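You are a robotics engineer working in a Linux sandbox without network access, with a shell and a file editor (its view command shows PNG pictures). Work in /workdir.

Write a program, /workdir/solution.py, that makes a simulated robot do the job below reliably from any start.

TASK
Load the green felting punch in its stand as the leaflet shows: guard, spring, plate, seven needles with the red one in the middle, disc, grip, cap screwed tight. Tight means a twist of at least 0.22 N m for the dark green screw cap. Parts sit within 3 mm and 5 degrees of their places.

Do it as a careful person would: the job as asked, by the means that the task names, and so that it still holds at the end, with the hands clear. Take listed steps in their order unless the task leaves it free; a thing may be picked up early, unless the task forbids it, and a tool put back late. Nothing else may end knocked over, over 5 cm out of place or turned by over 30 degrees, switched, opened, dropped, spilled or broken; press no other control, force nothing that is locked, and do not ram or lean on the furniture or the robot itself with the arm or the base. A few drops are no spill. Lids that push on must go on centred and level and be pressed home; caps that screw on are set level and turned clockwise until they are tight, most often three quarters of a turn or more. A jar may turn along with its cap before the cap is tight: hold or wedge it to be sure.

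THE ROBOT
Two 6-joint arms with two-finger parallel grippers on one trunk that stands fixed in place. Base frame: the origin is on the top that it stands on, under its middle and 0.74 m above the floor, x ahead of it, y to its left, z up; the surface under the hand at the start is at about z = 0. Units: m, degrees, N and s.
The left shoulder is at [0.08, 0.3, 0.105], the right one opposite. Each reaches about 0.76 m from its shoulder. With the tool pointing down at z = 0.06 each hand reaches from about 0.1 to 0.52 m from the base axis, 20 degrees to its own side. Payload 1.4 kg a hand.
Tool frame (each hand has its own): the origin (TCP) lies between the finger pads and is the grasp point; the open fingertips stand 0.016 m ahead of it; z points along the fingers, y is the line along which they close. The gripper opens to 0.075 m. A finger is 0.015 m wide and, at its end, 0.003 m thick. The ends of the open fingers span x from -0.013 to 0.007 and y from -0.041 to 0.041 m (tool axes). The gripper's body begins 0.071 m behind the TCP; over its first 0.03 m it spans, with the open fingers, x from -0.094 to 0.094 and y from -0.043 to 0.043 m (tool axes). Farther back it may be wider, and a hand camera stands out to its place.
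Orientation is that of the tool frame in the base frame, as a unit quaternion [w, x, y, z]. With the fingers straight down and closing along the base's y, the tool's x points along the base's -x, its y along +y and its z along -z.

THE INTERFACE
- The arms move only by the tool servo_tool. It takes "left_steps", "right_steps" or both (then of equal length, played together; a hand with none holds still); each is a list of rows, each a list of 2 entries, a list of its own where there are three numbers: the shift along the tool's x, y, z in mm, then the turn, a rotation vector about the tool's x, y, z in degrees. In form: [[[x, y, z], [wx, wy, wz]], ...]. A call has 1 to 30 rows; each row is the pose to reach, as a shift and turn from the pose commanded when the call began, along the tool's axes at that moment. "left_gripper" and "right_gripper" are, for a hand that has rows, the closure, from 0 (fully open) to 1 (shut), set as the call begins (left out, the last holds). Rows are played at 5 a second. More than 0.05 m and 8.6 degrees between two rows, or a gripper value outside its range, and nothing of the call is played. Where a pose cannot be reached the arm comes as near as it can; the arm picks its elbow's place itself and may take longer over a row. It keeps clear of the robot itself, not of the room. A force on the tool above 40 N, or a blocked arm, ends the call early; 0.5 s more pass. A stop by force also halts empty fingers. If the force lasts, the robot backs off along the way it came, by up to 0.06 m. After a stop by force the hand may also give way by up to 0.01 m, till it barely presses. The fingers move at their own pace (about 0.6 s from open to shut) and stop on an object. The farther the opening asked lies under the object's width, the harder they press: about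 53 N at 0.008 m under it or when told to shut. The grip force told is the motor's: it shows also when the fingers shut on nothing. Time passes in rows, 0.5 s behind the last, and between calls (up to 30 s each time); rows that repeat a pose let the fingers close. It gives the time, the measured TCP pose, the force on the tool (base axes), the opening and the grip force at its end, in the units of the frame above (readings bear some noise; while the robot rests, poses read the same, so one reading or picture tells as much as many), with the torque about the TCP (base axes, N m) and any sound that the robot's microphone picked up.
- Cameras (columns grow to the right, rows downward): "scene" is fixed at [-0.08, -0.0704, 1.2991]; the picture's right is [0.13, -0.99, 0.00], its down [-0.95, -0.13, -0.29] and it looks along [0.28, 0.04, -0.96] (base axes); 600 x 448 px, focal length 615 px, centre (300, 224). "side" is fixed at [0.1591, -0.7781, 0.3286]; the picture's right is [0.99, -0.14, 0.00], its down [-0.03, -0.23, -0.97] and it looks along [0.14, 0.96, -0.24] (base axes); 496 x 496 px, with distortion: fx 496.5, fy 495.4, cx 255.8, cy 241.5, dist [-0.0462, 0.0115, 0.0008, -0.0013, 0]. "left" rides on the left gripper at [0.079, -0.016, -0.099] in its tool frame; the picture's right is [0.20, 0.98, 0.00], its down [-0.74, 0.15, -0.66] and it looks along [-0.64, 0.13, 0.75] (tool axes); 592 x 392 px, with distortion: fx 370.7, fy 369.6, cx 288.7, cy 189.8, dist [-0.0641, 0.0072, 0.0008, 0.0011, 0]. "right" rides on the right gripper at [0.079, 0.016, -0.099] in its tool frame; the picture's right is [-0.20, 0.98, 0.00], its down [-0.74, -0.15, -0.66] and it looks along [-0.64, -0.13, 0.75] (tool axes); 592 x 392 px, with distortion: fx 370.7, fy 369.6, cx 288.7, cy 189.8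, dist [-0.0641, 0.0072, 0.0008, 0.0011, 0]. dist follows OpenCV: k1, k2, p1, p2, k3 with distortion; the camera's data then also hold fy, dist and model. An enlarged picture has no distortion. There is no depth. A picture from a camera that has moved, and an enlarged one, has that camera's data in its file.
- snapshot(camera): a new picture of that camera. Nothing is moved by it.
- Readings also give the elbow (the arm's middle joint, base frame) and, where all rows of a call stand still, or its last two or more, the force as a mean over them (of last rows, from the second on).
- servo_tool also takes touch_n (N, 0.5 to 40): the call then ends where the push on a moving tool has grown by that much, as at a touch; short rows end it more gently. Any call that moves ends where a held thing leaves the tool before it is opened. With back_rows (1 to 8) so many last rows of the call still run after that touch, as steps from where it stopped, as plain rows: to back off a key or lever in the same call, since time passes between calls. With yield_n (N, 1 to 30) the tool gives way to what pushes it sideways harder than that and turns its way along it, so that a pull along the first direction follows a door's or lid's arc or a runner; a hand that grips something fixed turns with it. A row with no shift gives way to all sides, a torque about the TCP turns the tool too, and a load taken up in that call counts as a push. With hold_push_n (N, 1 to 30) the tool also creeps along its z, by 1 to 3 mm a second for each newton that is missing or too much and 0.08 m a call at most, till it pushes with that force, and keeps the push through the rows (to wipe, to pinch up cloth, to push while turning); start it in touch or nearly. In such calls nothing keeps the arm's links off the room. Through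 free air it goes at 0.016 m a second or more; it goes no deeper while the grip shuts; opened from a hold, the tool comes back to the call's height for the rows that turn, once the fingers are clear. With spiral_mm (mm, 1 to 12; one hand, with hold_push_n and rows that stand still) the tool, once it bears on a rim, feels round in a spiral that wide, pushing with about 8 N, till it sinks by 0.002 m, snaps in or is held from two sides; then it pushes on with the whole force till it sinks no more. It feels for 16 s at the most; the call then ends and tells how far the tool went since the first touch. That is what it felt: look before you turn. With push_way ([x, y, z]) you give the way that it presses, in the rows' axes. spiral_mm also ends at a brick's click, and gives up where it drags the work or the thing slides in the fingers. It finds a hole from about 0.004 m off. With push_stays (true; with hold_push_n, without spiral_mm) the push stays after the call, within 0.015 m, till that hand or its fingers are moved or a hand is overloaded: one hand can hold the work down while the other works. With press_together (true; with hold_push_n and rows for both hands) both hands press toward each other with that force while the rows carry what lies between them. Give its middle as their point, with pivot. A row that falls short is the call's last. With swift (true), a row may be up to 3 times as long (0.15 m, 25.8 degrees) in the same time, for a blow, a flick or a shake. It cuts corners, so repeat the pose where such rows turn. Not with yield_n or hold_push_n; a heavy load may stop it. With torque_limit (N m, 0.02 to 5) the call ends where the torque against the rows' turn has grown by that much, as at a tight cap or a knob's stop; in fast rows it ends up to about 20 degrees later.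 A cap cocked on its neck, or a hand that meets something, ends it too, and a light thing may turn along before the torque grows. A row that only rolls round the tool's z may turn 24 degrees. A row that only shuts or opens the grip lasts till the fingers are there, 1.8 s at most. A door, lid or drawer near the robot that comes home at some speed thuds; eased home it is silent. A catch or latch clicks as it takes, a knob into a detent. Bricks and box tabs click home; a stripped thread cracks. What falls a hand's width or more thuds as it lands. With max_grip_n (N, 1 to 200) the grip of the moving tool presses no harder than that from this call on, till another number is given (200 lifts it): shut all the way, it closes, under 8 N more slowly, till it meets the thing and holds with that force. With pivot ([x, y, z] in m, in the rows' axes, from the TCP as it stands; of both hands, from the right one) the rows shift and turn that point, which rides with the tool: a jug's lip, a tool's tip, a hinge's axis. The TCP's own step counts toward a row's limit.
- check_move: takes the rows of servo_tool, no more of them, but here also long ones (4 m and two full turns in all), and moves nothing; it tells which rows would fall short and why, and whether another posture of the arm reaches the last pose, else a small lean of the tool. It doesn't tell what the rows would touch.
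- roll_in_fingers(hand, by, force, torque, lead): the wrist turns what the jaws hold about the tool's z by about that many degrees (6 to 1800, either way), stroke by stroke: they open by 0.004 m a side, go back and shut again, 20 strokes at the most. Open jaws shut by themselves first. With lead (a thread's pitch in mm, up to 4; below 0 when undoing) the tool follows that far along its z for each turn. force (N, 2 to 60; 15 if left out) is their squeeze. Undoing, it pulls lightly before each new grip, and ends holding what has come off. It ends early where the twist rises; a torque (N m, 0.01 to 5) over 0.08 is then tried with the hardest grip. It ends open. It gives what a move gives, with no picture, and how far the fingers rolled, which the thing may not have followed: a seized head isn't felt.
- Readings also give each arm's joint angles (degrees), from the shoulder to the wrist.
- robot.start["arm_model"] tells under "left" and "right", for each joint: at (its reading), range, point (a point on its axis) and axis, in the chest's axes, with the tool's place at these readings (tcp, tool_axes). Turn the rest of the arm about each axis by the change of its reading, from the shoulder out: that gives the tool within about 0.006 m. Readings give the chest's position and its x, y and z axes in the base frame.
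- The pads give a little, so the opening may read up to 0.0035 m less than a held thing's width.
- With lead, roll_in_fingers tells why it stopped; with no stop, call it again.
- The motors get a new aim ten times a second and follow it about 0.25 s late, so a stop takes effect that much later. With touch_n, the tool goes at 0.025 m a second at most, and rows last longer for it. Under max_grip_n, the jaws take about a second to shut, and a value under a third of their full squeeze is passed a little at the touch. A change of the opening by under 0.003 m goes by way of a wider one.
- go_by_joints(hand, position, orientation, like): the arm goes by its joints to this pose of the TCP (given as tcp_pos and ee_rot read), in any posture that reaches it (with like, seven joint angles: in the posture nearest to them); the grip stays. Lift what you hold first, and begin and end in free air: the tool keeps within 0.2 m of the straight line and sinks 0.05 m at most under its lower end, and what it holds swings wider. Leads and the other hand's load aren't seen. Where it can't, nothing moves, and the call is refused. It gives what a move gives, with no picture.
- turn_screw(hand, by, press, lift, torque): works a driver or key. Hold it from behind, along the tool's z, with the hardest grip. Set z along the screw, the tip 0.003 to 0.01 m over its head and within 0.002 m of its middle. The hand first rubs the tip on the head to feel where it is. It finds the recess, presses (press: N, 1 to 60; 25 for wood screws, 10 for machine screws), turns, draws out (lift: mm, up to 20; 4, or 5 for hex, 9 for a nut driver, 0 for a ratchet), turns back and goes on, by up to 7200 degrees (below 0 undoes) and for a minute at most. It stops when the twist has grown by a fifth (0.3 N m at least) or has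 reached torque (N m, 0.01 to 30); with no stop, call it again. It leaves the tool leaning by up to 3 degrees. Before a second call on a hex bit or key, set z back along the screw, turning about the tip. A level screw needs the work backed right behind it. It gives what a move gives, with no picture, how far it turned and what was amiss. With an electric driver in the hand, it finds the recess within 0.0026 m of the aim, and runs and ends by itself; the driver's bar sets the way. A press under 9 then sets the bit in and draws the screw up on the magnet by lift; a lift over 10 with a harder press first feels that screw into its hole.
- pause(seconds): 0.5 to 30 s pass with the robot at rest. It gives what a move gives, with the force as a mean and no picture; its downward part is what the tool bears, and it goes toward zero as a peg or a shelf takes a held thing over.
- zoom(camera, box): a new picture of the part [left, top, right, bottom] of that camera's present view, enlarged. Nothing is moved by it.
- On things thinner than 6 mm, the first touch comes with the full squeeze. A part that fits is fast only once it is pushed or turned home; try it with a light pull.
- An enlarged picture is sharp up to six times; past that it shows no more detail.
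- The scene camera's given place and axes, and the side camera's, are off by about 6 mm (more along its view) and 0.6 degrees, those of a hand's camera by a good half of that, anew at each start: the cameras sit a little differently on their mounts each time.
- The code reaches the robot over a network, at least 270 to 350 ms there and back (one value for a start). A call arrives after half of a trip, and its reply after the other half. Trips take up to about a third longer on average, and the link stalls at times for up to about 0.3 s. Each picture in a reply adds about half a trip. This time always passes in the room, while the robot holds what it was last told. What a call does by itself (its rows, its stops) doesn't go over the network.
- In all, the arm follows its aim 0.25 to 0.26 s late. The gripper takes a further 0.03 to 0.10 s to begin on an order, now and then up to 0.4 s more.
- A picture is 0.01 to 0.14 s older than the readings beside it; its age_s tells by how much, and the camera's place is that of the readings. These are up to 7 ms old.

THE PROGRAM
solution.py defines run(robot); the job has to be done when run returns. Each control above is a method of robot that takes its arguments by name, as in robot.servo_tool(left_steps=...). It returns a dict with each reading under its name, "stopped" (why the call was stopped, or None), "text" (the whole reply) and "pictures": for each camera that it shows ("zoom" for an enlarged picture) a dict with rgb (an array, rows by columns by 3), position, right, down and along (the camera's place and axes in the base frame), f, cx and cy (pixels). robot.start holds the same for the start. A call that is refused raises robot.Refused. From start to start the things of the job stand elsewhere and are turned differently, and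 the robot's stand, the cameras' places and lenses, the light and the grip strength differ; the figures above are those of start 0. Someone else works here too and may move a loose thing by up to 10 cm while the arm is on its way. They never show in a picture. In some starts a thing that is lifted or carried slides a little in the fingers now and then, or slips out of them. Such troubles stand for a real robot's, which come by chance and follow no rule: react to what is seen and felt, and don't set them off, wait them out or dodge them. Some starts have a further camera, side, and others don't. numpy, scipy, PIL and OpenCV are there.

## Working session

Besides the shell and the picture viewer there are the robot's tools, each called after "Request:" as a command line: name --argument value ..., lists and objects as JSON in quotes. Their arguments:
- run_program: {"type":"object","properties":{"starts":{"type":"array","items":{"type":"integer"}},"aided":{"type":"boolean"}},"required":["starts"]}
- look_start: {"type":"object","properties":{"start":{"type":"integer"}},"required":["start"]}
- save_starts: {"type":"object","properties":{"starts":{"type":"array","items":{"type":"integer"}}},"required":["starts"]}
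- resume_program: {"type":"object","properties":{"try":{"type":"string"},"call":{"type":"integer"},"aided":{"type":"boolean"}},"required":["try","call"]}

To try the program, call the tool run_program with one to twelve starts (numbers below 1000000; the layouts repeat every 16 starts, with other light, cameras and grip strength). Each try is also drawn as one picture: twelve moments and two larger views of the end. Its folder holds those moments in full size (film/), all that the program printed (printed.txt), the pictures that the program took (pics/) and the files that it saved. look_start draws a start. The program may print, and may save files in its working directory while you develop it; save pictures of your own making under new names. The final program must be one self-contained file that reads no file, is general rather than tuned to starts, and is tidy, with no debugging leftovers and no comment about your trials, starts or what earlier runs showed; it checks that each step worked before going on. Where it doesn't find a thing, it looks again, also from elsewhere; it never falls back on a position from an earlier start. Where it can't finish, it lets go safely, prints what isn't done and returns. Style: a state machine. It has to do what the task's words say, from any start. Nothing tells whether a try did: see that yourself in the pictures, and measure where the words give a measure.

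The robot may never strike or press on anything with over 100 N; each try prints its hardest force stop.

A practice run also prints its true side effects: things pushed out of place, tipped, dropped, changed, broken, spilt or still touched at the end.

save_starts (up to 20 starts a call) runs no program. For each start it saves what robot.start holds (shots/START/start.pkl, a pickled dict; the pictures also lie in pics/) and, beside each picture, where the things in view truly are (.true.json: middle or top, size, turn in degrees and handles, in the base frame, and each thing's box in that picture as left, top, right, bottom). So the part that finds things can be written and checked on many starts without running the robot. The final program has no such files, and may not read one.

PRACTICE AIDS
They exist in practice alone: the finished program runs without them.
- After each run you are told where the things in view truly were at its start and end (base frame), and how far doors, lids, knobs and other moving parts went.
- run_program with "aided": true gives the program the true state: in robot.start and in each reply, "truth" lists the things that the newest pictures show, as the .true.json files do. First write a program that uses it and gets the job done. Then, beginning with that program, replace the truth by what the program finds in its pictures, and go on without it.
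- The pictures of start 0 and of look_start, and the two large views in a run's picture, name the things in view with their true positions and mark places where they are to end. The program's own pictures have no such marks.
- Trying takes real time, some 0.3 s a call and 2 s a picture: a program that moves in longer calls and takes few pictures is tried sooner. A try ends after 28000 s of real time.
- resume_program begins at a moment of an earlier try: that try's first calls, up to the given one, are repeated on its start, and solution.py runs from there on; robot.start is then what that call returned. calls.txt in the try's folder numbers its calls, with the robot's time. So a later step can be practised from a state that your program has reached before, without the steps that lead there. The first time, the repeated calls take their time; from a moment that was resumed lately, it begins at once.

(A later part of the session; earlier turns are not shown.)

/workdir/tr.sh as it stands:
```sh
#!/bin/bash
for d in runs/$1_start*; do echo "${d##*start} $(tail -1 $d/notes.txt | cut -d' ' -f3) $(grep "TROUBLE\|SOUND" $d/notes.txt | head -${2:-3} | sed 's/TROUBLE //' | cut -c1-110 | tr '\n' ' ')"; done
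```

Request:
run_program --starts '[60,61,62,63,64,65,66,67,52,58,70,71]' --aided true

```text
start 60: the program ran to its end; ended at 1198 s after 797 calls; force stops 0; side effects: none; picture: runs/024_start60/film.png
truly, at the start (base frame, m): clear guard tube middle [0.133, 0.03, 0.018], turned -136.0 degrees; guard spring middle [0.218, 0.035, 0.012], turned -109.0 degrees; white needle plate middle [0.222, 0.232, 0.013], turned 106.0 degrees; red topped needle middle [0.329, 0.117, 0.047], turned -1.0 degrees; yellow topped needle middle [0.328, 0.087, 0.047], turned -1.0 degrees; yellow topped needle middle [0.327, 0.057, 0.047], turned -1.0 degrees; yellow topped needle middle [0.331, 0.237, 0.047], turned -1.0 degrees; yellow topped needle middle [0.331, 0.207, 0.047], turned -1.0 degrees; yellow topped needle middle [0.33, 0.177, 0.047], turned -1.0 degrees; yellow topped needle middle [0.329, 0.147, 0.047], turned -1.0 degrees; black pressure disc middle [0.262, -0.237, 0.007], turned 169.0 degrees; orange grip ring middle [0.135, -0.069, 0.01], turned -108.0 degrees; dark green screw cap middle [0.179, -0.156, 0.022], turned -77.0 degrees; beech needle rack middle [0.327, 0.147, 0.023], turned -91.0 degrees; folded teal t-shirt middle [0.293, -0.424, 0.03], turned -89.0 degrees; folded teal t-shirt middle [0.299, -0.419, 0.01], turned -91.0 degrees
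truly, at the end (base frame, m): clear guard tube middle [0.264, -0.079, 0.038], turned -124.0 degrees; guard spring middle [0.265, -0.08, 0.067], turned -113.0 degrees; white needle plate middle [0.265, -0.08, 0.093], turned 27.0 degrees; red topped needle middle [0.266, -0.083, 0.062], turned -66.0 degrees; yellow topped needle middle [0.274, -0.078, 0.062], turned -66.0 degrees; yellow topped needle middle [0.274, -0.087, 0.062], turned -63.0 degrees; yellow topped needle middle [0.265, -0.092, 0.062], turned -78.0 degrees; yellow topped needle middle [0.258, -0.087, 0.062], turned -68.0 degrees; yellow topped needle middle [0.258, -0.078, 0.062], turned -63.0 degrees; yellow topped needle middle [0.266, -0.074, 0.062], turned -65.0 degrees; orange grip ring middle [0.264, -0.08, 0.07], turned -131.0 degrees; dark green screw cap middle [0.265, -0.08, 0.102], turned -119.0 degrees; folded teal t-shirt middle [0.293, -0.424, 0.03], turned -89.0 degrees; folded teal t-shirt middle [0.299, -0.419, 0.01], turned -91.0 degrees; mended teal t-shirt middle [0.549, -0.417, 0.033], its own corners (two of the hem, then the upper outer ends) [[0.451, -0.443, 0.002], [0.542, -0.455, 0.002], [0.622, -0.484, 0.003], [0.508, -0.348, 0.003]], the middle of its top edge [0.651, -0.383, 0.009], 22% lying open; beech needle rack middle [0.331, 0.147, 0.023], turned -91.0 degrees

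start 61: the program ran to its end; ended at 1065 s after 721 calls; force stops 0; side effects: none; picture: runs/024_start61/film.png
truly, at the start (base frame, m): clear guard tube middle [0.236, 0.228, 0.018], turned 90.0 degrees; guard spring middle [0.213, 0.16, 0.012], turned -118.0 degrees; white needle plate middle [0.004, 0.114, 0.013], turned -178.0 degrees; black pressure disc middle [0.079, -0.075, 0.007], turned 102.0 degrees; orange grip ring middle [0.207, -0.154, 0.01], turned -76.0 degrees; dark green screw cap middle [0.316, -0.192, 0.022], turned -158.0 degrees; mended teal t-shirt middle [0.499, -0.367, 0.033], its own corners (two of the hem, then the upper outer ends) [[0.401, -0.393, 0.002], [0.492, -0.405, 0.002], [0.572, -0.434, 0.003], [0.458, -0.298, 0.003]], the middle of its top edge [0.601, -0.333, 0.009], 22% lying open; punch leaflet middle [0.501, 0.104, 0.133], turned -88.0 degrees; beech needle rack middle [0.331, 0.101, 0.023], turned -89.0 degrees; folded teal t-shirt middle [0.243, -0.374, 0.03], turned -89.0 degrees; folded teal t-shirt middle [0.249, -0.369, 0.01], turned -91.0 degrees; green punch barrel middle [0.215, -0.03, 0.07], turned -90.0 degrees
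truly, at the end (base frame, m): clear guard tube middle [0.215, -0.03, 0.038], turned 77.0 degrees; guard spring middle [0.215, -0.031, 0.067], turned -156.0 degrees; white needle plate middle [0.215, -0.029, 0.093], turned -152.0 degrees; black pressure disc middle [0.214, -0.03, 0.109], turned 77.0 degrees; orange grip ring middle [0.215, -0.03, 0.07], turned -47.0 degrees; dark green screw cap middle [0.215, -0.03, 0.102], turned -127.0 degrees; folded teal t-shirt middle [0.243, -0.374, 0.03], turned -89.0 degrees; folded teal t-shirt middle [0.249, -0.369, 0.01], turned -91.0 degrees; mended teal t-shirt middle [0.499, -0.367, 0.033], its own corners (two of the hem, then the upper outer ends) [[0.401, -0.393, 0.002], [0.492, -0.405, 0.002], [0.572, -0.434, 0.003], [0.458, -0.298, 0.003]], the middle of its top edge [0.601, -0.333, 0.009], 22% lying open; beech needle rack middle [0.333, 0.101, 0.023], turned -89.0 degrees; punch leaflet middle [0.501, 0.104, 0.133], turned -88.0 degrees

start 62: the program ran to its end; ended at 1140 s after 779 calls; force stops 0; side effects: none; picture: runs/024_start62/film.png
truly, at the start (base frame, m): clear guard tube middle [0.125, -0.159, 0.018], turned -71.0 degrees; guard spring middle [0.165, 0.071, 0.012], turned -88.0 degrees; white needle plate middle [0.106, 0.087, 0.013], turned -65.0 degrees; yellow topped needle middle [0.335, 0.15, 0.047], turned -7.0 degrees; black pressure disc middle [0.347, -0.195, 0.007], turned -6.0 degrees; orange grip ring middle [0.208, -0.185, 0.01], turned 58.0 degrees; dark green screw cap middle [0.144, -0.056, 0.022], turned 112.0 degrees; folded teal t-shirt middle [0.293, -0.424, 0.03], turned -89.0 degrees; folded teal t-shirt middle [0.299, -0.419, 0.01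], turned -91.0 degrees; mended teal t-shirt middle [0.549, -0.417, 0.033], its own corners (two of the hem, then the upper outer ends) [[0.451, -0.443, 0.002], [0.542, -0.455, 0.002], [0.622, -0.484, 0.003], [0.508, -0.348, 0.003]], the middle of its top edge [0.651, -0.383, 0.009], 22% lying open; beech needle rack middle [0.329, 0.12, 0.023], turned -97.0 degrees; punch leaflet middle [0.49, 0.072, 0.133], turned -91.0 degrees; green punch barrel middle [0.265, -0.08, 0.07], turned -90.0 degrees
truly, at the end (base frame, m): clear guard tube middle [0.265, -0.08, 0.038], turned -47.0 degrees; guard spring middle [0.265, -0.081, 0.067], turned -90.0 degrees; white needle plate middle [0.266, -0.081, 0.093], turned -32.0 degrees; yellow topped needle middle [0.267, -0.092, 0.062], turned -65.0 degrees; black pressure disc middle [0.266, -0.08, 0.109], turned 14.0 degrees; orange grip ring middle [0.264, -0.08, 0.07], turned 82.0 degrees; dark green screw cap middle [0.265, -0.08, 0.102], turned 79.0 degrees; folded teal t-shirt middle [0.293, -0.424, 0.03], turned -89.0 degrees; folded teal t-shirt middle [0.299, -0.419, 0.01], turned -91.0 degrees; mended teal t-shirt middle [0.549, -0.417, 0.033], its own corners (two of the hem, then the upper outer ends) [[0.451, -0.443, 0.002], [0.542, -0.455, 0.002], [0.622, -0.484, 0.003], [0.508, -0.348, 0.003]], the middle of its top edge [0.651, -0.383, 0.009], 22% lying open; green punch barrel middle [0.265, -0.08, 0.07], turned -91.0 degrees; beech needle rack middle [0.332, 0.12, 0.023], turned -97.0 degrees

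start 63: the program ran to its end; ended at 1130 s after 770 calls; force stops 0; side effects: none; picture: runs/024_start63/film.png
truly, at the start (base frame, m): clear guard tube middle [0.232, 0.155, 0.018], turned 91.0 degrees; guard spring middle [0.241, 0.059, 0.012], turned -105.0 degrees; white needle plate middle [0.301, 0.255, 0.013], turned 123.0 degrees; red topped needle middle [0.373, 0.06, 0.047], turned 17.0 degrees; yellow topped needle middle [0.39, 0.002, 0.047], turned 17.0 degrees; yellow topped needle middle [0.338, 0.175, 0.047], turned 17.0 degrees; yellow topped needle middle [0.347, 0.146, 0.047], turned 17.0 degrees; yellow topped needle middle [0.355, 0.117, 0.047], turned 17.0 degrees; yellow topped needle middle [0.364, 0.089, 0.047], turned 17.0 degrees; black pressure disc middle [0.141, -0.16, 0.007], turned 1.0 degrees; orange grip ring middle [0.376, -0.166, 0.01], turned 60.0 degrees; dark green screw cap middle [0.162, -0.067, 0.022], turned 57.0 degrees; folded teal t-shirt middle [0.293, -0.424, 0.03], turned -89.0 degrees; folded teal t-shirt middle [0.299, -0.419, 0.01], turned -91.0 degrees; mended teal t-shirt middle [0.549, -0.417, 0.033], its own corners (two of the hem, then the upper outer ends) [[0.451, -0.443, 0.002], [0.542, -0.455, 0.002], [0.622, -0.484, 0.003], [0.508, -0.348, 0.003]], the middle of its top edge [0.651, -0.383, 0.009], 22% lying open; beech needle rack middle [0.362, 0.088, 0.023], turned -73.0 degrees
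truly, at the end (base frame, m): clear guard tube middle [0.264, -0.08, 0.038], turned 38.0 degrees; guard spring middle [0.264, -0.081, 0.067], turned -116.0 degrees; white needle plate middle [0.265, -0.079, 0.093], turned 89.0 degrees; red topped needle middle [0.267, -0.081, 0.062], turned -63.0 degrees; yellow topped needle middle [0.275, -0.082, 0.062], turned 48.0 degrees; yellow topped needle middle [0.267, -0.09, 0.062], turned -62.0 degrees; yellow topped needle middle [0.259, -0.086, 0.062], turned -63.0 degrees; yellow topped needle middle [0.259, -0.077, 0.062], turned -59.0 degrees; yellow topped needle middle [0.266, -0.073, 0.062], turned -70.0 degrees; black pressure disc middle [0.265, -0.08, 0.109], turned 13.0 degrees; orange grip ring middle [0.264, -0.079, 0.07], turned 87.0 degrees; dark green screw cap middle [0.265, -0.08, 0.102], turned 23.0 degrees; folded teal t-shirt middle [0.293, -0.424, 0.03], turned -89.0 degrees; folded teal t-shirt middle [0.299, -0.419, 0.01], turned -91.0 degrees; mended teal t-shirt middle [0.549, -0.417, 0.033], its own corners (two of the hem, then the upper outer ends) [[0.451, -0.443, 0.002], [0.542, -0.455, 0.002], [0.622, -0.484, 0.003], [0.508, -0.348, 0.003]], the middle of its top edge [0.651, -0.383, 0.009], 22% lying open; green punch barrel middle [0.265, -0.08, 0.07], turned -91.0 degrees

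start 64: the program ran to its end; ended at 1124 s after 746 calls; force stops 0; side effects: none; picture: runs/024_start64/film.png
truly, at the start (base frame, m): clear guard tube middle [0.395, 0.05, 0.018], turned -106.0 degrees; guard spring middle [0.127, 0.062, 0.012], turned -66.0 degrees; white needle plate middle [0.171, 0.214, 0.013], turned -75.0 degrees; yellow topped needle middle [0.313, 0.026, 0.047], turned -4.0 degrees; black pressure disc middle [0.386, -0.07, 0.007], turned 136.0 degrees; orange grip ring middle [0.265, -0.167, 0.01], turned -101.0 degrees; dark green screw cap middle [0.318, -0.26, 0.022], turned -25.0 degrees; folded teal t-shirt middle [0.293, -0.424, 0.03], turned -89.0 degrees; folded teal t-shirt middle [0.299, -0.419, 0.01], turned -91.0 degrees; beech needle rack middle [0.318, 0.116, 0.023], turned -94.0 degrees; mended teal t-shirt middle [0.549, -0.417, 0.033], its own corners (two of the hem, then the upper outer ends) [[0.451, -0.443, 0.002], [0.542, -0.455, 0.002], [0.622, -0.484, 0.003], [0.508, -0.348, 0.003]], the middle of its top edge [0.651, -0.383, 0.009], 22% lying open; green punch barrel middle [0.265, -0.08, 0.07], turned -90.0 degrees; punch leaflet middle [0.575, -0.021, 0.133], turned -78.0 degrees
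truly, at the end (base frame, m): clear guard tube middle [0.265, -0.081, 0.038], turned -122.0 degrees; guard spring middle [0.264, -0.08, 0.067], turned -52.0 degrees; white needle plate middle [0.265, -0.08, 0.093], turned -154.0 degrees; yellow topped needle middle [0.274, -0.087, 0.062], turned -65.0 degrees; black pressure disc middle [0.265, -0.079, 0.109], turned 125.0 degrees; orange grip ring middle [0.264, -0.079, 0.07], turned -124.0 degrees; dark green screw cap middle [0.265, -0.08, 0.102], turned 5.0 degrees; folded teal t-shirt middle [0.293, -0.424, 0.03], turned -89.0 degrees; folded teal t-shirt middle [0.299, -0.419, 0.01], turned -91.0 degrees; mended teal t-shirt middle [0.549, -0.417, 0.033], its own corners (two of the hem, then the upper outer ends) [[0.451, -0.443, 0.002], [0.542, -0.455, 0.002], [0.622, -0.484, 0.003], [0.508, -0.348, 0.003]], the middle of its top edge [0.651, -0.383, 0.009], 22% lying open; green punch barrel middle [0.265, -0.08, 0.07], turned -92.0 degrees; beech needle rack middle [0.32, 0.116, 0.023], turned -94.0 degrees

start 65: the program ran to its end; ended at 752 s after 517 calls; force stops 0; side effects: none; picture: runs/024_start65/film.png
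truly, at the start (base frame, m): clear guard tube middle [0.138, -0.154, 0.018], turned -65.0 degrees; guard spring middle [0.267, 0.175, 0.012], turned -53.0 degrees; white needle plate middle [0.204, 0.316, 0.013], turned -54.0 degrees; red topped needle middle [0.393, 0.207, 0.047], turned 11.0 degrees; yellow topped needle middle [0.399, 0.178, 0.047], turned 11.0 degrees; yellow topped needle middle [0.371, 0.325, 0.047], turned 11.0 degrees; yellow topped needle middle [0.376, 0.296, 0.047], turned 11.0 degrees; yellow topped needle middle [0.382, 0.266, 0.047], turned 11.0 degrees; yellow topped needle middle [0.388, 0.237, 0.047], turned 11.0 degrees; black pressure disc middle [0.286, -0.114, 0.007], turned -72.0 degrees; orange grip ring middle [0.37, -0.115, 0.01], turned -105.0 degrees; dark green screw cap middle [0.133, 0.028, 0.022], turned 114.0 degrees; beech needle rack middle [0.385, 0.236, 0.023], turned -79.0 degrees; folded teal t-shirt middle [0.293, -0.324, 0.03], turned -89.0 degrees; folded teal t-shirt middle [0.299, -0.319, 0.01], turned -91.0 degrees; mended teal t-shirt middle [0.549, -0.317, 0.033], its own corners (two of the hem, then the upper outer ends) [[0.451, -0.343, 0.002], [0.542, -0.355, 0.002], [0.622, -0.384, 0.003], [0.508, -0.248, 0.003]], the middle of its top edge [0.651, -0.283, 0.009], 22% lying open
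truly, at the end (base frame, m): clear guard tube middle [0.265, 0.021, 0.038], turned -51.0 degrees; guard spring middle [0.264, 0.021, 0.067], turned -68.0 degrees; white needle plate middle [0.264, 0.021, 0.093], turned -150.0 degrees; red topped needle middle [0.266, 0.019, 0.062], turned -53.0 degrees; yellow topped needle middle [0.273, 0.015, 0.063], turned -55.0 degrees; yellow topped needle middle [0.258, 0.015, 0.062], turned -50.0 degrees; yellow topped needle middle [0.258, 0.023, 0.062], turned -57.0 degrees; yellow topped needle middle [0.266, 0.029, 0.062], turned -34.0 degrees; yellow topped needle middle [0.273, 0.023, 0.062], turned -56.0 degrees; black pressure disc middle [0.264, 0.021, 0.109], turned -58.0 degrees; orange grip ring middle [0.37, -0.115, 0.01], turned -105.0 degrees; dark green screw cap middle [0.133, 0.028, 0.022], turned 114.0 degrees; folded teal t-shirt middle [0.293, -0.324, 0.03], turned -89.0 degrees; folded teal t-shirt middle [0.299, -0.319, 0.01], turned -91.0 degrees; beech needle rack middle [0.389, 0.237, 0.023], turned -79.0 degrees; mended teal t-shirt middle [0.549, -0.317, 0.033], its own corners (two of the hem, then the upper outer ends) [[0.451, -0.343, 0.002], [0.542, -0.355, 0.002], [0.622, -0.384, 0.003], [0.508, -0.248, 0.003]], the middle of its top edge [0.651, -0.283, 0.009], 22% lying open
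Not done: disc, grip, cap, tightening the cap

start 66: the program ran to its end; ended at 1092 s after 720 calls; force stops 0; side effects: none; picture: runs/024_start66/film.png
truly, at the start (base frame, m): clear guard tube middle [0.068, 0.125, 0.018], turned 61.0 degrees; guard spring middle [0.165, 0.087, 0.012], turned -122.0 degrees; white needle plate middle [0.237, 0.305, 0.013], turned 40.0 degrees; red topped needle middle [0.342, 0.087, 0.047], turned 9.0 degrees; yellow topped needle middle [0.347, 0.057, 0.047], turned 9.0 degrees; yellow topped needle middle [0.351, 0.027, 0.047], turned 9.0 degrees; yellow topped needle middle [0.324, 0.205, 0.047], turned 9.0 degrees; yellow topped needle middle [0.329, 0.176, 0.047], turned 9.0 degrees; yellow topped needle middle [0.333, 0.146, 0.047], turned 9.0 degrees; yellow topped needle middle [0.338, 0.116, 0.047], turned 9.0 degrees; black pressure disc middle [0.172, -0.013, 0.007], turned 178.0 degrees; orange grip ring middle [0.193, -0.204, 0.01], turned -86.0 degrees; dark green screw cap middle [0.374, -0.064, 0.022], turned 128.0 degrees; folded teal t-shirt middle [0.293, -0.424, 0.03], turned -89.0 degrees; folded teal t-shirt middle [0.299, -0.419, 0.01], turned -91.0 degrees; beech needle rack middle [0.336, 0.116, 0.023], turned -81.0 degrees
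truly, at the end (base frame, m): clear guard tube middle [0.265, -0.08, 0.038], turned 26.0 degrees; guard spring middle [0.264, -0.08, 0.067], turned -119.0 degrees; white needle plate middle [0.265, -0.079, 0.093], turned -32.0 degrees; red topped needle middle [0.266, -0.082, 0.062], turned -69.0 degrees; yellow topped needle middle [0.275, -0.073, 0.062], turned 45.0 degrees; yellow topped needle middle [0.275, -0.082, 0.062], turned 46.0 degrees; yellow topped needle middle [0.266, -0.091, 0.062], turned -68.0 degrees; yellow topped needle middle [0.258, -0.086, 0.062], turned -68.0 degrees; yellow topped needle middle [0.259, -0.077, 0.062], turned -66.0 degrees; yellow topped needle middle [0.266, -0.073, 0.062], turned -67.0 degrees; black pressure disc middle [0.265, -0.078, 0.109], turned 150.0 degrees; orange grip ring middle [0.265, -0.08, 0.07], turned -48.0 degrees; dark green screw cap middle [0.265, -0.08, 0.102], turned 117.0 degrees; folded teal t-shirt middle [0.293, -0.424, 0.03], turned -89.0 degrees; folded teal t-shirt middle [0.299, -0.419, 0.01], turned -91.0 degrees; mended teal t-shirt middle [0.549, -0.417, 0.033], its own corners (two of the hem, then the upper outer ends) [[0.451, -0.443, 0.002], [0.542, -0.455, 0.002], [0.622, -0.484, 0.003], [0.508, -0.348, 0.003]], the middle of its top edge [0.651, -0.383, 0.009], 22% lying open

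start 67: the program ran to its end; ended at 1098 s after 751 calls; force stops 0; side effects: none; picture: runs/024_start67/film.png
truly, at the start (base frame, m): clear guard tube middle [0.194, 0.193, 0.018], turned -83.0 degrees; guard spring middle [0.188, 0.114, 0.012], turned -128.0 degrees; white needle plate middle [0.253, 0.206, 0.013], turned -9.0 degrees; yellow topped needle middle [0.334, 0.07, 0.047], turned -2.0 degrees; yellow topped needle middle [0.338, 0.22, 0.047], turned -2.0 degrees; yellow topped needle middle [0.337, 0.19, 0.047], turned -2.0 degrees; black pressure disc middle [0.259, -0.19, 0.007], turned 130.0 degrees; orange grip ring middle [0.119, -0.12, 0.01], turned -69.0 degrees; dark green screw cap middle [0.197, 0.014, 0.022], turned 94.0 degrees; beech needle rack middle [0.333, 0.13, 0.023], turned -92.0 degrees; punch leaflet middle [0.509, 0.111, 0.133], turned -85.0 degrees; folded teal t-shirt middle [0.293, -0.424, 0.03], turned -89.0 degrees; folded teal t-shirt middle [0.299, -0.419, 0.01], turned -91.0 degrees; mended teal t-shirt middle [0.549, -0.417, 0.033], its own corners (two of the hem, then the upper outer ends) [[0.451, -0.443, 0.002], [0.542, -0.455, 0.002], [0.622, -0.484, 0.003], [0.508, -0.348, 0.003]], the middle of its top edge [0.651, -0.383, 0.009], 22% lying open; green punch barrel middle [0.265, -0.08, 0.07], turned -90.0 degrees
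truly, at the end (base frame, m): clear guard tube middle [0.265, -0.08, 0.038], turned -133.0 degrees; guard spring middle [0.265, -0.08, 0.067], turned -133.0 degrees; white needle plate middle [0.266, -0.08, 0.093], turned -31.0 degrees; yellow topped needle middle [0.267, -0.074, 0.062], turned -63.0 degrees; yellow topped needle middle [0.275, -0.087, 0.062], turned -64.0 degrees; yellow topped needle middle [0.267, -0.092, 0.062], turned -64.0 degrees; black pressure disc middle [0.266, -0.081, 0.109], turned 144.0 degrees; orange grip ring middle [0.264, -0.08, 0.07], turned -62.0 degrees; dark green screw cap middle [0.265, -0.08, 0.102], turned 86.0 degrees; folded teal t-shirt middle [0.293, -0.424, 0.03], turned -89.0 degrees; folded teal t-shirt middle [0.299, -0.419, 0.01], turned -91.0 degrees; mended teal t-shirt middle [0.549, -0.417, 0.033], its own corners (two of the hem, then the upper outer ends) [[0.451, -0.443, 0.002], [0.542, -0.455, 0.002], [0.622, -0.484, 0.003], [0.508, -0.348, 0.003]], the middle of its top edge [0.651, -0.383, 0.009], 22% lying open; beech needle rack middle [0.335, 0.13, 0.023], turned -92.0 degrees; green punch barrel middle [0.265, -0.08, 0.07], turned -90.0 degrees; punch leaflet middle [0.509, 0.111, 0.133], turned -85.0 degrees

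start 52: the program ran to its end; ended at 1193 s after 816 calls; force stops 0; side effects: none; picture: runs/024_start52/film.png
truly, at the start (base frame, m): clear guard tube middle [0.357, 0.227, 0.018], turned 75.0 degrees; guard spring middle [0.132, -0.011, 0.012], turned -98.0 degrees; white needle plate middle [0.177, 0.168, 0.013], turned -130.0 degrees; yellow topped needle middle [0.387, -0.038, 0.047], turned 25.0 degrees; yellow topped needle middle [0.325, 0.098, 0.047], turned 25.0 degrees; yellow topped needle middle [0.337, 0.071, 0.047], turned 25.0 degrees; yellow topped needle middle [0.35, 0.044, 0.047], turned 25.0 degrees; black pressure disc middle [0.166, -0.194, 0.007], turned 81.0 degrees; orange grip ring middle [0.391, -0.289, 0.01], turned 47.0 degrees; dark green screw cap middle [0.376, -0.118, 0.022], turned 74.0 degrees; green punch barrel middle [0.265, -0.13, 0.07], turned -90.0 degrees; folded teal t-shirt middle [0.293, -0.474, 0.03], turned -89.0 degrees; folded teal t-shirt middle [0.299, -0.469, 0.01], turned -91.0 degrees; mended teal t-shirt middle [0.549, -0.467, 0.033], its own corners (two of the hem, then the upper outer ends) [[0.451, -0.493, 0.002], [0.542, -0.505, 0.002], [0.622, -0.534, 0.003], [0.508, -0.398, 0.003]], the middle of its top edge [0.651, -0.433, 0.009], 22% lying open; punch leaflet middle [0.571, -0.102, 0.133], turned -88.0 degrees; beech needle rack middle [0.348, 0.043, 0.023], turned -65.0 degrees
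truly, at the end (base frame, m): clear guard tube middle [0.266, -0.131, 0.038], turned 22.0 degrees; guard spring middle [0.265, -0.13, 0.067], turned -98.0 degrees; white needle plate middle [0.265, -0.129, 0.093], turned -150.0 degrees; yellow topped needle middle [0.275, -0.123, 0.062], turned 29.0 degrees; yellow topped needle middle [0.266, -0.141, 0.062], turned -69.0 degrees; yellow topped needle middle [0.258, -0.136, 0.062], turned -67.0 degrees; yellow topped needle middle [0.256, -0.127, 0.062], turned -110.0 degrees; black pressure disc middle [0.265, -0.13, 0.109], turned 112.0 degrees; orange grip ring middle [0.265, -0.13, 0.07], turned 83.0 degrees; dark green screw cap middle [0.265, -0.13, 0.102], turned 49.0 degrees; folded teal t-shirt middle [0.293, -0.474, 0.03], turned -89.0 degrees; folded teal t-shirt middle [0.299, -0.469, 0.01], turned -91.0 degrees; mended teal t-shirt middle [0.549, -0.467, 0.033], its own corners (two of the hem, then the upper outer ends) [[0.451, -0.493, 0.002], [0.542, -0.505, 0.002], [0.622, -0.534, 0.003], [0.508, -0.398, 0.003]], the middle of its top edge [0.651, -0.433, 0.009], 22% lying open; green punch barrel middle [0.265, -0.13, 0.07], turned -90.0 degrees

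start 58: the program ran to its end; ended at 1412 s after 879 calls; force stops 0; side effects: none; picture: runs/024_start58/film.png
truly, at the start (base frame, m): clear guard tube middle [0.01, 0.112, 0.018], turned -144.0 degrees; guard spring middle [0.134, 0.027, 0.012], turned -120.0 degrees; white needle plate middle [0.165, 0.226, 0.013], turned 70.0 degrees; yellow topped needle middle [0.313, -0.056, 0.047], turned 3.0 degrees; yellow topped needle middle [0.314, -0.086, 0.047], turned 3.0 degrees; yellow topped needle middle [0.308, 0.034, 0.047], turned 3.0 degrees; yellow topped needle middle [0.309, 0.004, 0.047], turned 3.0 degrees; black pressure disc middle [0.138, -0.303, 0.007], turned 100.0 degrees; orange grip ring middle [0.322, -0.242, 0.01], turned -22.0 degrees; dark green screw cap middle [0.138, -0.119, 0.022], turned 116.0 degrees; mended teal t-shirt middle [0.499, -0.467, 0.033], its own corners (two of the hem, then the upper outer ends) [[0.401, -0.493, 0.002], [0.492, -0.505, 0.002], [0.572, -0.534, 0.003], [0.458, -0.398, 0.003]], the middle of its top edge [0.601, -0.433, 0.009], 22% lying open; green punch barrel middle [0.215, -0.13, 0.07], turned -90.0 degrees; folded teal t-shirt middle [0.243, -0.474, 0.03], turned -89.0 degrees; folded teal t-shirt middle [0.249, -0.469, 0.01], turned -91.0 degrees; punch leaflet middle [0.498, -0.008, 0.133], turned -81.0 degrees; beech needle rack middle [0.307, 0.004, 0.023], turned -87.0 degrees
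truly, at the end (base frame, m): clear guard tube middle [0.215, -0.13, 0.038], turned -148.0 degrees; guard spring middle [0.214, -0.13, 0.067], turned -118.0 degrees; white needle plate middle [0.214, -0.13, 0.093], turned 26.0 degrees; yellow topped needle middle [0.224, -0.124, 0.062], turned 43.0 degrees; yellow topped needle middle [0.224, -0.133, 0.062], turned 36.0 degrees; yellow topped needle middle [0.208, -0.128, 0.062], turned -71.0 degrees; yellow topped needle middle [0.216, -0.119, 0.062], turned 35.0 degrees; black pressure disc middle [0.214, -0.13, 0.109], turned 160.0 degrees; orange grip ring middle [0.215, -0.13, 0.07], turned 13.0 degrees; dark green screw cap middle [0.215, -0.13, 0.102], turned 140.0 degrees; folded teal t-shirt middle [0.243, -0.474, 0.03], turned -89.0 degrees; folded teal t-shirt middle [0.249, -0.469, 0.01], turned -91.0 degrees; mended teal t-shirt middle [0.499, -0.467, 0.033], its own corners (two of the hem, then the upper outer ends) [[0.401, -0.493, 0.002], [0.492, -0.505, 0.002], [0.572, -0.534, 0.003], [0.458, -0.398, 0.003]], the middle of its top edge [0.601, -0.433, 0.009], 22% lying open; green punch barrel middle [0.215, -0.13, 0.07], turned -92.0 degrees

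start 70: the program ran to its end; ended at 1113 s after 779 calls; force stops 0; side effects: none; picture: runs/024_start70/film.png
truly, at the start (base frame, m): clear guard tube middle [0.163, 0.053, 0.018], turned -57.0 degrees; guard spring middle [0.177, 0.124, 0.012], turned -66.0 degrees; white needle plate middle [0.006, 0.161, 0.013], turned -163.0 degrees; yellow topped needle middle [0.252, 0.102, 0.047], turned -4.0 degrees; yellow topped needle middle [0.265, 0.282, 0.047], turned -4.0 degrees; yellow topped needle middle [0.263, 0.252, 0.047], turned -4.0 degrees; yellow topped needle middle [0.261, 0.222, 0.047], turned -4.0 degrees; black pressure disc middle [0.081, -0.066, 0.007], turned -106.0 degrees; orange grip ring middle [0.372, -0.202, 0.01], turned -127.0 degrees; dark green screw cap middle [0.283, -0.058, 0.022], turned 111.0 degrees; mended teal t-shirt middle [0.499, -0.367, 0.033], its own corners (two of the hem, then the upper outer ends) [[0.401, -0.393, 0.002], [0.492, -0.405, 0.002], [0.572, -0.434, 0.003], [0.458, -0.298, 0.003]], the middle of its top edge [0.601, -0.333, 0.009], 22% lying open; beech needle rack middle [0.257, 0.192, 0.023], turned -94.0 degrees; folded teal t-shirt middle [0.243, -0.374, 0.03], turned -89.0 degrees; folded teal t-shirt middle [0.249, -0.369, 0.01], turned -91.0 degrees; punch leaflet middle [0.433, 0.08, 0.133], turned -90.0 degrees; green punch barrel middle [0.215, -0.03, 0.07], turned -90.0 degrees
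truly, at the end (base frame, m): clear guard tube middle [0.215, -0.031, 0.038], turned -55.0 degrees; guard spring middle [0.214, -0.03, 0.067], turned -83.0 degrees; white needle plate middle [0.215, -0.031, 0.093], turned -91.0 degrees; yellow topped needle middle [0.216, -0.024, 0.062], turned -69.0 degrees; yellow topped needle middle [0.223, -0.029, 0.062], turned -72.0 degrees; yellow topped needle middle [0.224, -0.038, 0.062], turned -58.0 degrees; yellow topped needle middle [0.216, -0.042, 0.062], turned -68.0 degrees; black pressure disc middle [0.214, -0.03, 0.109], turned -142.0 degrees; orange grip ring middle [0.214, -0.031, 0.07], turned -89.0 degrees; dark green screw cap middle [0.215, -0.03, 0.102], turned 142.0 degrees; folded teal t-shirt middle [0.243, -0.374, 0.03], turned -89.0 degrees; folded teal t-shirt middle [0.249, -0.369, 0.01], turned -91.0 degrees; mended teal t-shirt middle [0.499, -0.367, 0.033], its own corners (two of the hem, then the upper outer ends) [[0.401, -0.393, 0.002], [0.492, -0.405, 0.002], [0.572, -0.434, 0.003], [0.458, -0.298, 0.003]], the middle of its top edge [0.601, -0.333, 0.009], 22% lying open; beech needle rack middle [0.259, 0.192, 0.023], turned -94.0 degrees; punch leaflet middle [0.433, 0.081, 0.133], turned -90.0 degrees

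start 71: the program ran to its end; ended at 1191 s after 824 calls; force stops 0; side effects: none; picture: runs/024_start71/film.png
truly, at the start (base frame, m): clear guard tube middle [0.356, -0.137, 0.018], turned 21.0 degrees; guard spring middle [0.216, 0.058, 0.012], turned -75.0 degrees; white needle plate middle [0.256, 0.243, 0.013], turned 115.0 degrees; yellow topped needle middle [0.35, 0.076, 0.047], turned -20.0 degrees; yellow topped needle middle [0.402, 0.217, 0.047], turned -20.0 degrees; yellow topped needle middle [0.391, 0.189, 0.047], turned -20.0 degrees; yellow topped needle middle [0.381, 0.161, 0.047], turned -20.0 degrees; yellow topped needle middle [0.37, 0.133, 0.047], turned -20.0 degrees; black pressure disc middle [0.394, -0.043, 0.007], turned -41.0 degrees; orange grip ring middle [0.123, -0.084, 0.01], turned 54.0 degrees; dark green screw cap middle [0.244, -0.236, 0.022], turned 101.0 degrees; beech needle rack middle [0.368, 0.133, 0.023], turned -110.0 degrees; folded teal t-shirt middle [0.293, -0.424, 0.03], turned -89.0 degrees; folded teal t-shirt middle [0.299, -0.419, 0.01], turned -91.0 degrees; mended teal t-shirt middle [0.549, -0.417, 0.033], its own corners (two of the hem, then the upper outer ends) [[0.451, -0.443, 0.002], [0.542, -0.455, 0.002], [0.622, -0.484, 0.003], [0.508, -0.348, 0.003]], the middle of its top edge [0.651, -0.383, 0.009], 22% lying open; green punch barrel middle [0.265, -0.08, 0.07], turned -90.0 degrees
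truly, at the end (base frame, m): clear guard tube middle [0.266, -0.08, 0.038], turned 30.0 degrees; guard spring middle [0.266, -0.08, 0.067], turned -81.0 degrees; white needle plate middle [0.264, -0.08, 0.093], turned 28.0 degrees; yellow topped needle middle [0.274, -0.086, 0.062], turned -37.0 degrees; yellow topped needle middle [0.256, -0.087, 0.062], turned -83.0 degrees; yellow topped needle middle [0.257, -0.078, 0.062], turned -64.0 degrees; yellow topped needle middle [0.265, -0.074, 0.062], turned -66.0 degrees; yellow topped needle middle [0.273, -0.078, 0.062], turned -64.0 degrees; black pressure disc middle [0.264, -0.08, 0.109], turned -26.0 degrees; orange grip ring middle [0.266, -0.08, 0.07], turned 37.0 degrees; dark green screw cap middle [0.265, -0.08, 0.102], turned 132.0 degrees; folded teal t-shirt middle [0.293, -0.424, 0.03], turned -89.0 degrees; folded teal t-shirt middle [0.299, -0.419, 0.01], turned -91.0 degrees; mended teal t-shirt middle [0.549, -0.417, 0.033], its own corners (two of the hem, then the upper outer ends) [[0.451, -0.443, 0.002], [0.542, -0.455, 0.002], [0.622, -0.484, 0.003], [0.508, -0.348, 0.003]], the middle of its top edge [0.651, -0.383, 0.009], 22% lying open; beech needle rack middle [0.37, 0.133, 0.023], turned -110.0 degrees; green punch barrel middle [0.265, -0.08, 0.07], turned -92.0 degrees
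```

```bash
cd /workdir && cp solution.py old/solution_024.py; ./tr.sh 024; grep -n "disc" runs/024_start65/notes.txt | head -40 | cut -c1-230
```

```text
52 2823.87 [116] pick the spring is not where it was [533] pick the right arm was stopped: out of reach 
58 3010.14 [126] SOUND heard: thud [127] carry the left arm was stopped: stopped in row 9 (left hand): the held thing left the tool; the commande [218] pick the robot is in its own way at the plate 
60 2939.1 
61 2614.6 
62 2788.63 [93] insert the guard is not seen in the hand 
63 2780.94 [75] pick the guard is not where it was 
64 2754.76 [519] insert the grip is not seen in the hand 
65 1384.13 [495] check the left camera does not find the barrel [498] check the left camera does not find the barrel [501] check the left camera does not find the barrel 
66 2593.05 
67 2750.05 
70 2757.39 [177] pick the robot is in its own way at the plate 
71 2659.96 [66] calibrate the right camera does not find the barrel [524] pick the disc is not where it was 
13:[23] found disc 0.74 [ 301. -121.    0.] next 0.08
375:[460] STATE choose disc t 670.8
376:[460] STATE pick disc t 670.8
377:[460] grasp plan disc 0.11 right (40, 20, 0)
378:[468] seen disc [-3.6  -2.09 -3.92] 0.13 0.85
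381:[472] STATE carry disc t 693.6
383:[482] STATE insert disc t 708.4
386:[484] measure disc foot [ -1.86  -2.2  125.51] tilt [0.15 0.3 ] change [-0.09 -0.3   0.39] [0.74 0.52] 31.5 TRUE [-3. -1.] t1 z[0.126, 0.14]
390:[488] measure disc foot [ -0.25  -0.18 107.79] tilt [0.49 0.08] change [-0.24 -0.23  0.23] [0.71 0.48] 31.5 TRUE [-1.  1.] t1 z[0.108, 0.122]
394:[491] measure disc foot [ -0.01   0.24 103.17] tilt [0.51 0.14] change [ 0.03  0.02 -0.05] [0.62 0.44] 31.5 TRUE [-1.  1.] t1 z[0.103, 0.118]
395:[493] STATE check disc t 723.3
399:[495] STATE recover disc t 723.3
400:[496] STATE check disc t 726.0
404:[498] STATE recover disc t 726.0
405:[499] STATE check disc t 728.6
409:[501] STATE recover disc t 728.6
410:[502] STATE check disc t 731.3
414:[504] STATE recover disc t 731.3
415:[505] STATE check disc t 734.0
419:[507] STATE recover disc t 734.0
420:[508] STATE check disc t 736.8
424:[510] STATE recover disc t 736.8
425:[511] STATE clear disc t 739.6
```

```bash
cd /workdir && cat tr.sh; sed -n 383,402p runs/024_start65/notes.txt | cut -c1-200; ls runs/024_start65/dbg | tail -12; grep -h TROUBLE runs/024_start{52,58,62,63,64,70,71}/notes.txt | cut -c1-220
```

```text
#!/bin/bash
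for d in runs/$1_start*; do echo "${d##*start} $(tail -1 $d/notes.txt | cut -d' ' -f3) $(grep "TROUBLE\|SOUND" $d/notes.txt | head -${2:-3} | sed 's/TROUBLE //' | cut -c1-110 | tr '\n' ' ')"; done
[482] STATE insert disc t 708.4
[483]   register right [-0.03 -1.86 -0.17] 0.65
[484]   register left [-1.51 -0.75 -0.71] 0.66
[484] measure disc foot [ -1.86  -2.2  125.51] tilt [0.15 0.3 ] change [-0.09 -0.3   0.39] [0.74 0.52] 31.5 TRUE [-3. -1.] t1 z[0.126, 0.14]
[485]    trim [-1.14 -0.11 -3.81 -0.24  0.16  0.21] [0.   0.42 0.19 0.   0.   1.07]
[487]   register right [ 0.01  0.3  -0.26] 0.5
[488]   register left [ 0.1  -0.07 -0.01] 0.54
[488] measure disc foot [ -0.25  -0.18 107.79] tilt [0.49 0.08] change [-0.24 -0.23  0.23] [0.71 0.48] 31.5 TRUE [-1.  1.] t1 z[0.108, 0.122]
[489] lowered [ -0.12   0.01 103.09] [2.3 5.8 2.2]
[490]   register right [0.08 0.22 0.13] 0.51
[491]   register left [-0.03  0.12  0.08] 0.53
[491] measure disc foot [ -0.01   0.24 103.17] tilt [0.51 0.14] change [ 0.03  0.02 -0.05] [0.62 0.44] 31.5 TRUE [-1.  1.] t1 z[0.103, 0.118]
[493] STATE check disc t 723.3
[494]   register right [-0.09 -0.41  0.55] 0.53
[495]   register left [-2.02  2.27  1.26] 0.3
[495] TROUBLE check the left camera does not find the barrel
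[495] STATE recover disc t 723.3
[496] STATE check disc t 726.0
[497]   register right [ 0.08  0.17 -0.25] 0.5
[498]   register left [-2.03  2.31  1.27] 0.28
0456_measure_needle_6.jpg
0460_placed_needle_6.jpg
0468_see_disc.jpg
0484_measure_disc.jpg
0488_measure_disc.jpg
0491_measure_disc.jpg
0495_lost.jpg
0498_lost.jpg
0501_lost.jpg
0504_lost.jpg
0507_lost.jpg
0510_lost.jpg
[116] TROUBLE pick the spring is not where it was
[533] TROUBLE pick the right arm was stopped: out of reach
[127] TROUBLE carry the left arm was stopped: stopped in row 9 (left hand): the held thing left the tool; the commanded pose is now the measured one
[218] TROUBLE pick the robot is in its own way at the plate
[93] TROUBLE insert the guard is not seen in the hand
[75] TROUBLE pick the guard is not where it was
[519] TROUBLE insert the grip is not seen in the hand
[177] TROUBLE pick the robot is in its own way at the plate
[66] TROUBLE calibrate the right camera does not find the barrel
[524] TROUBLE pick the disc is not where it was
```

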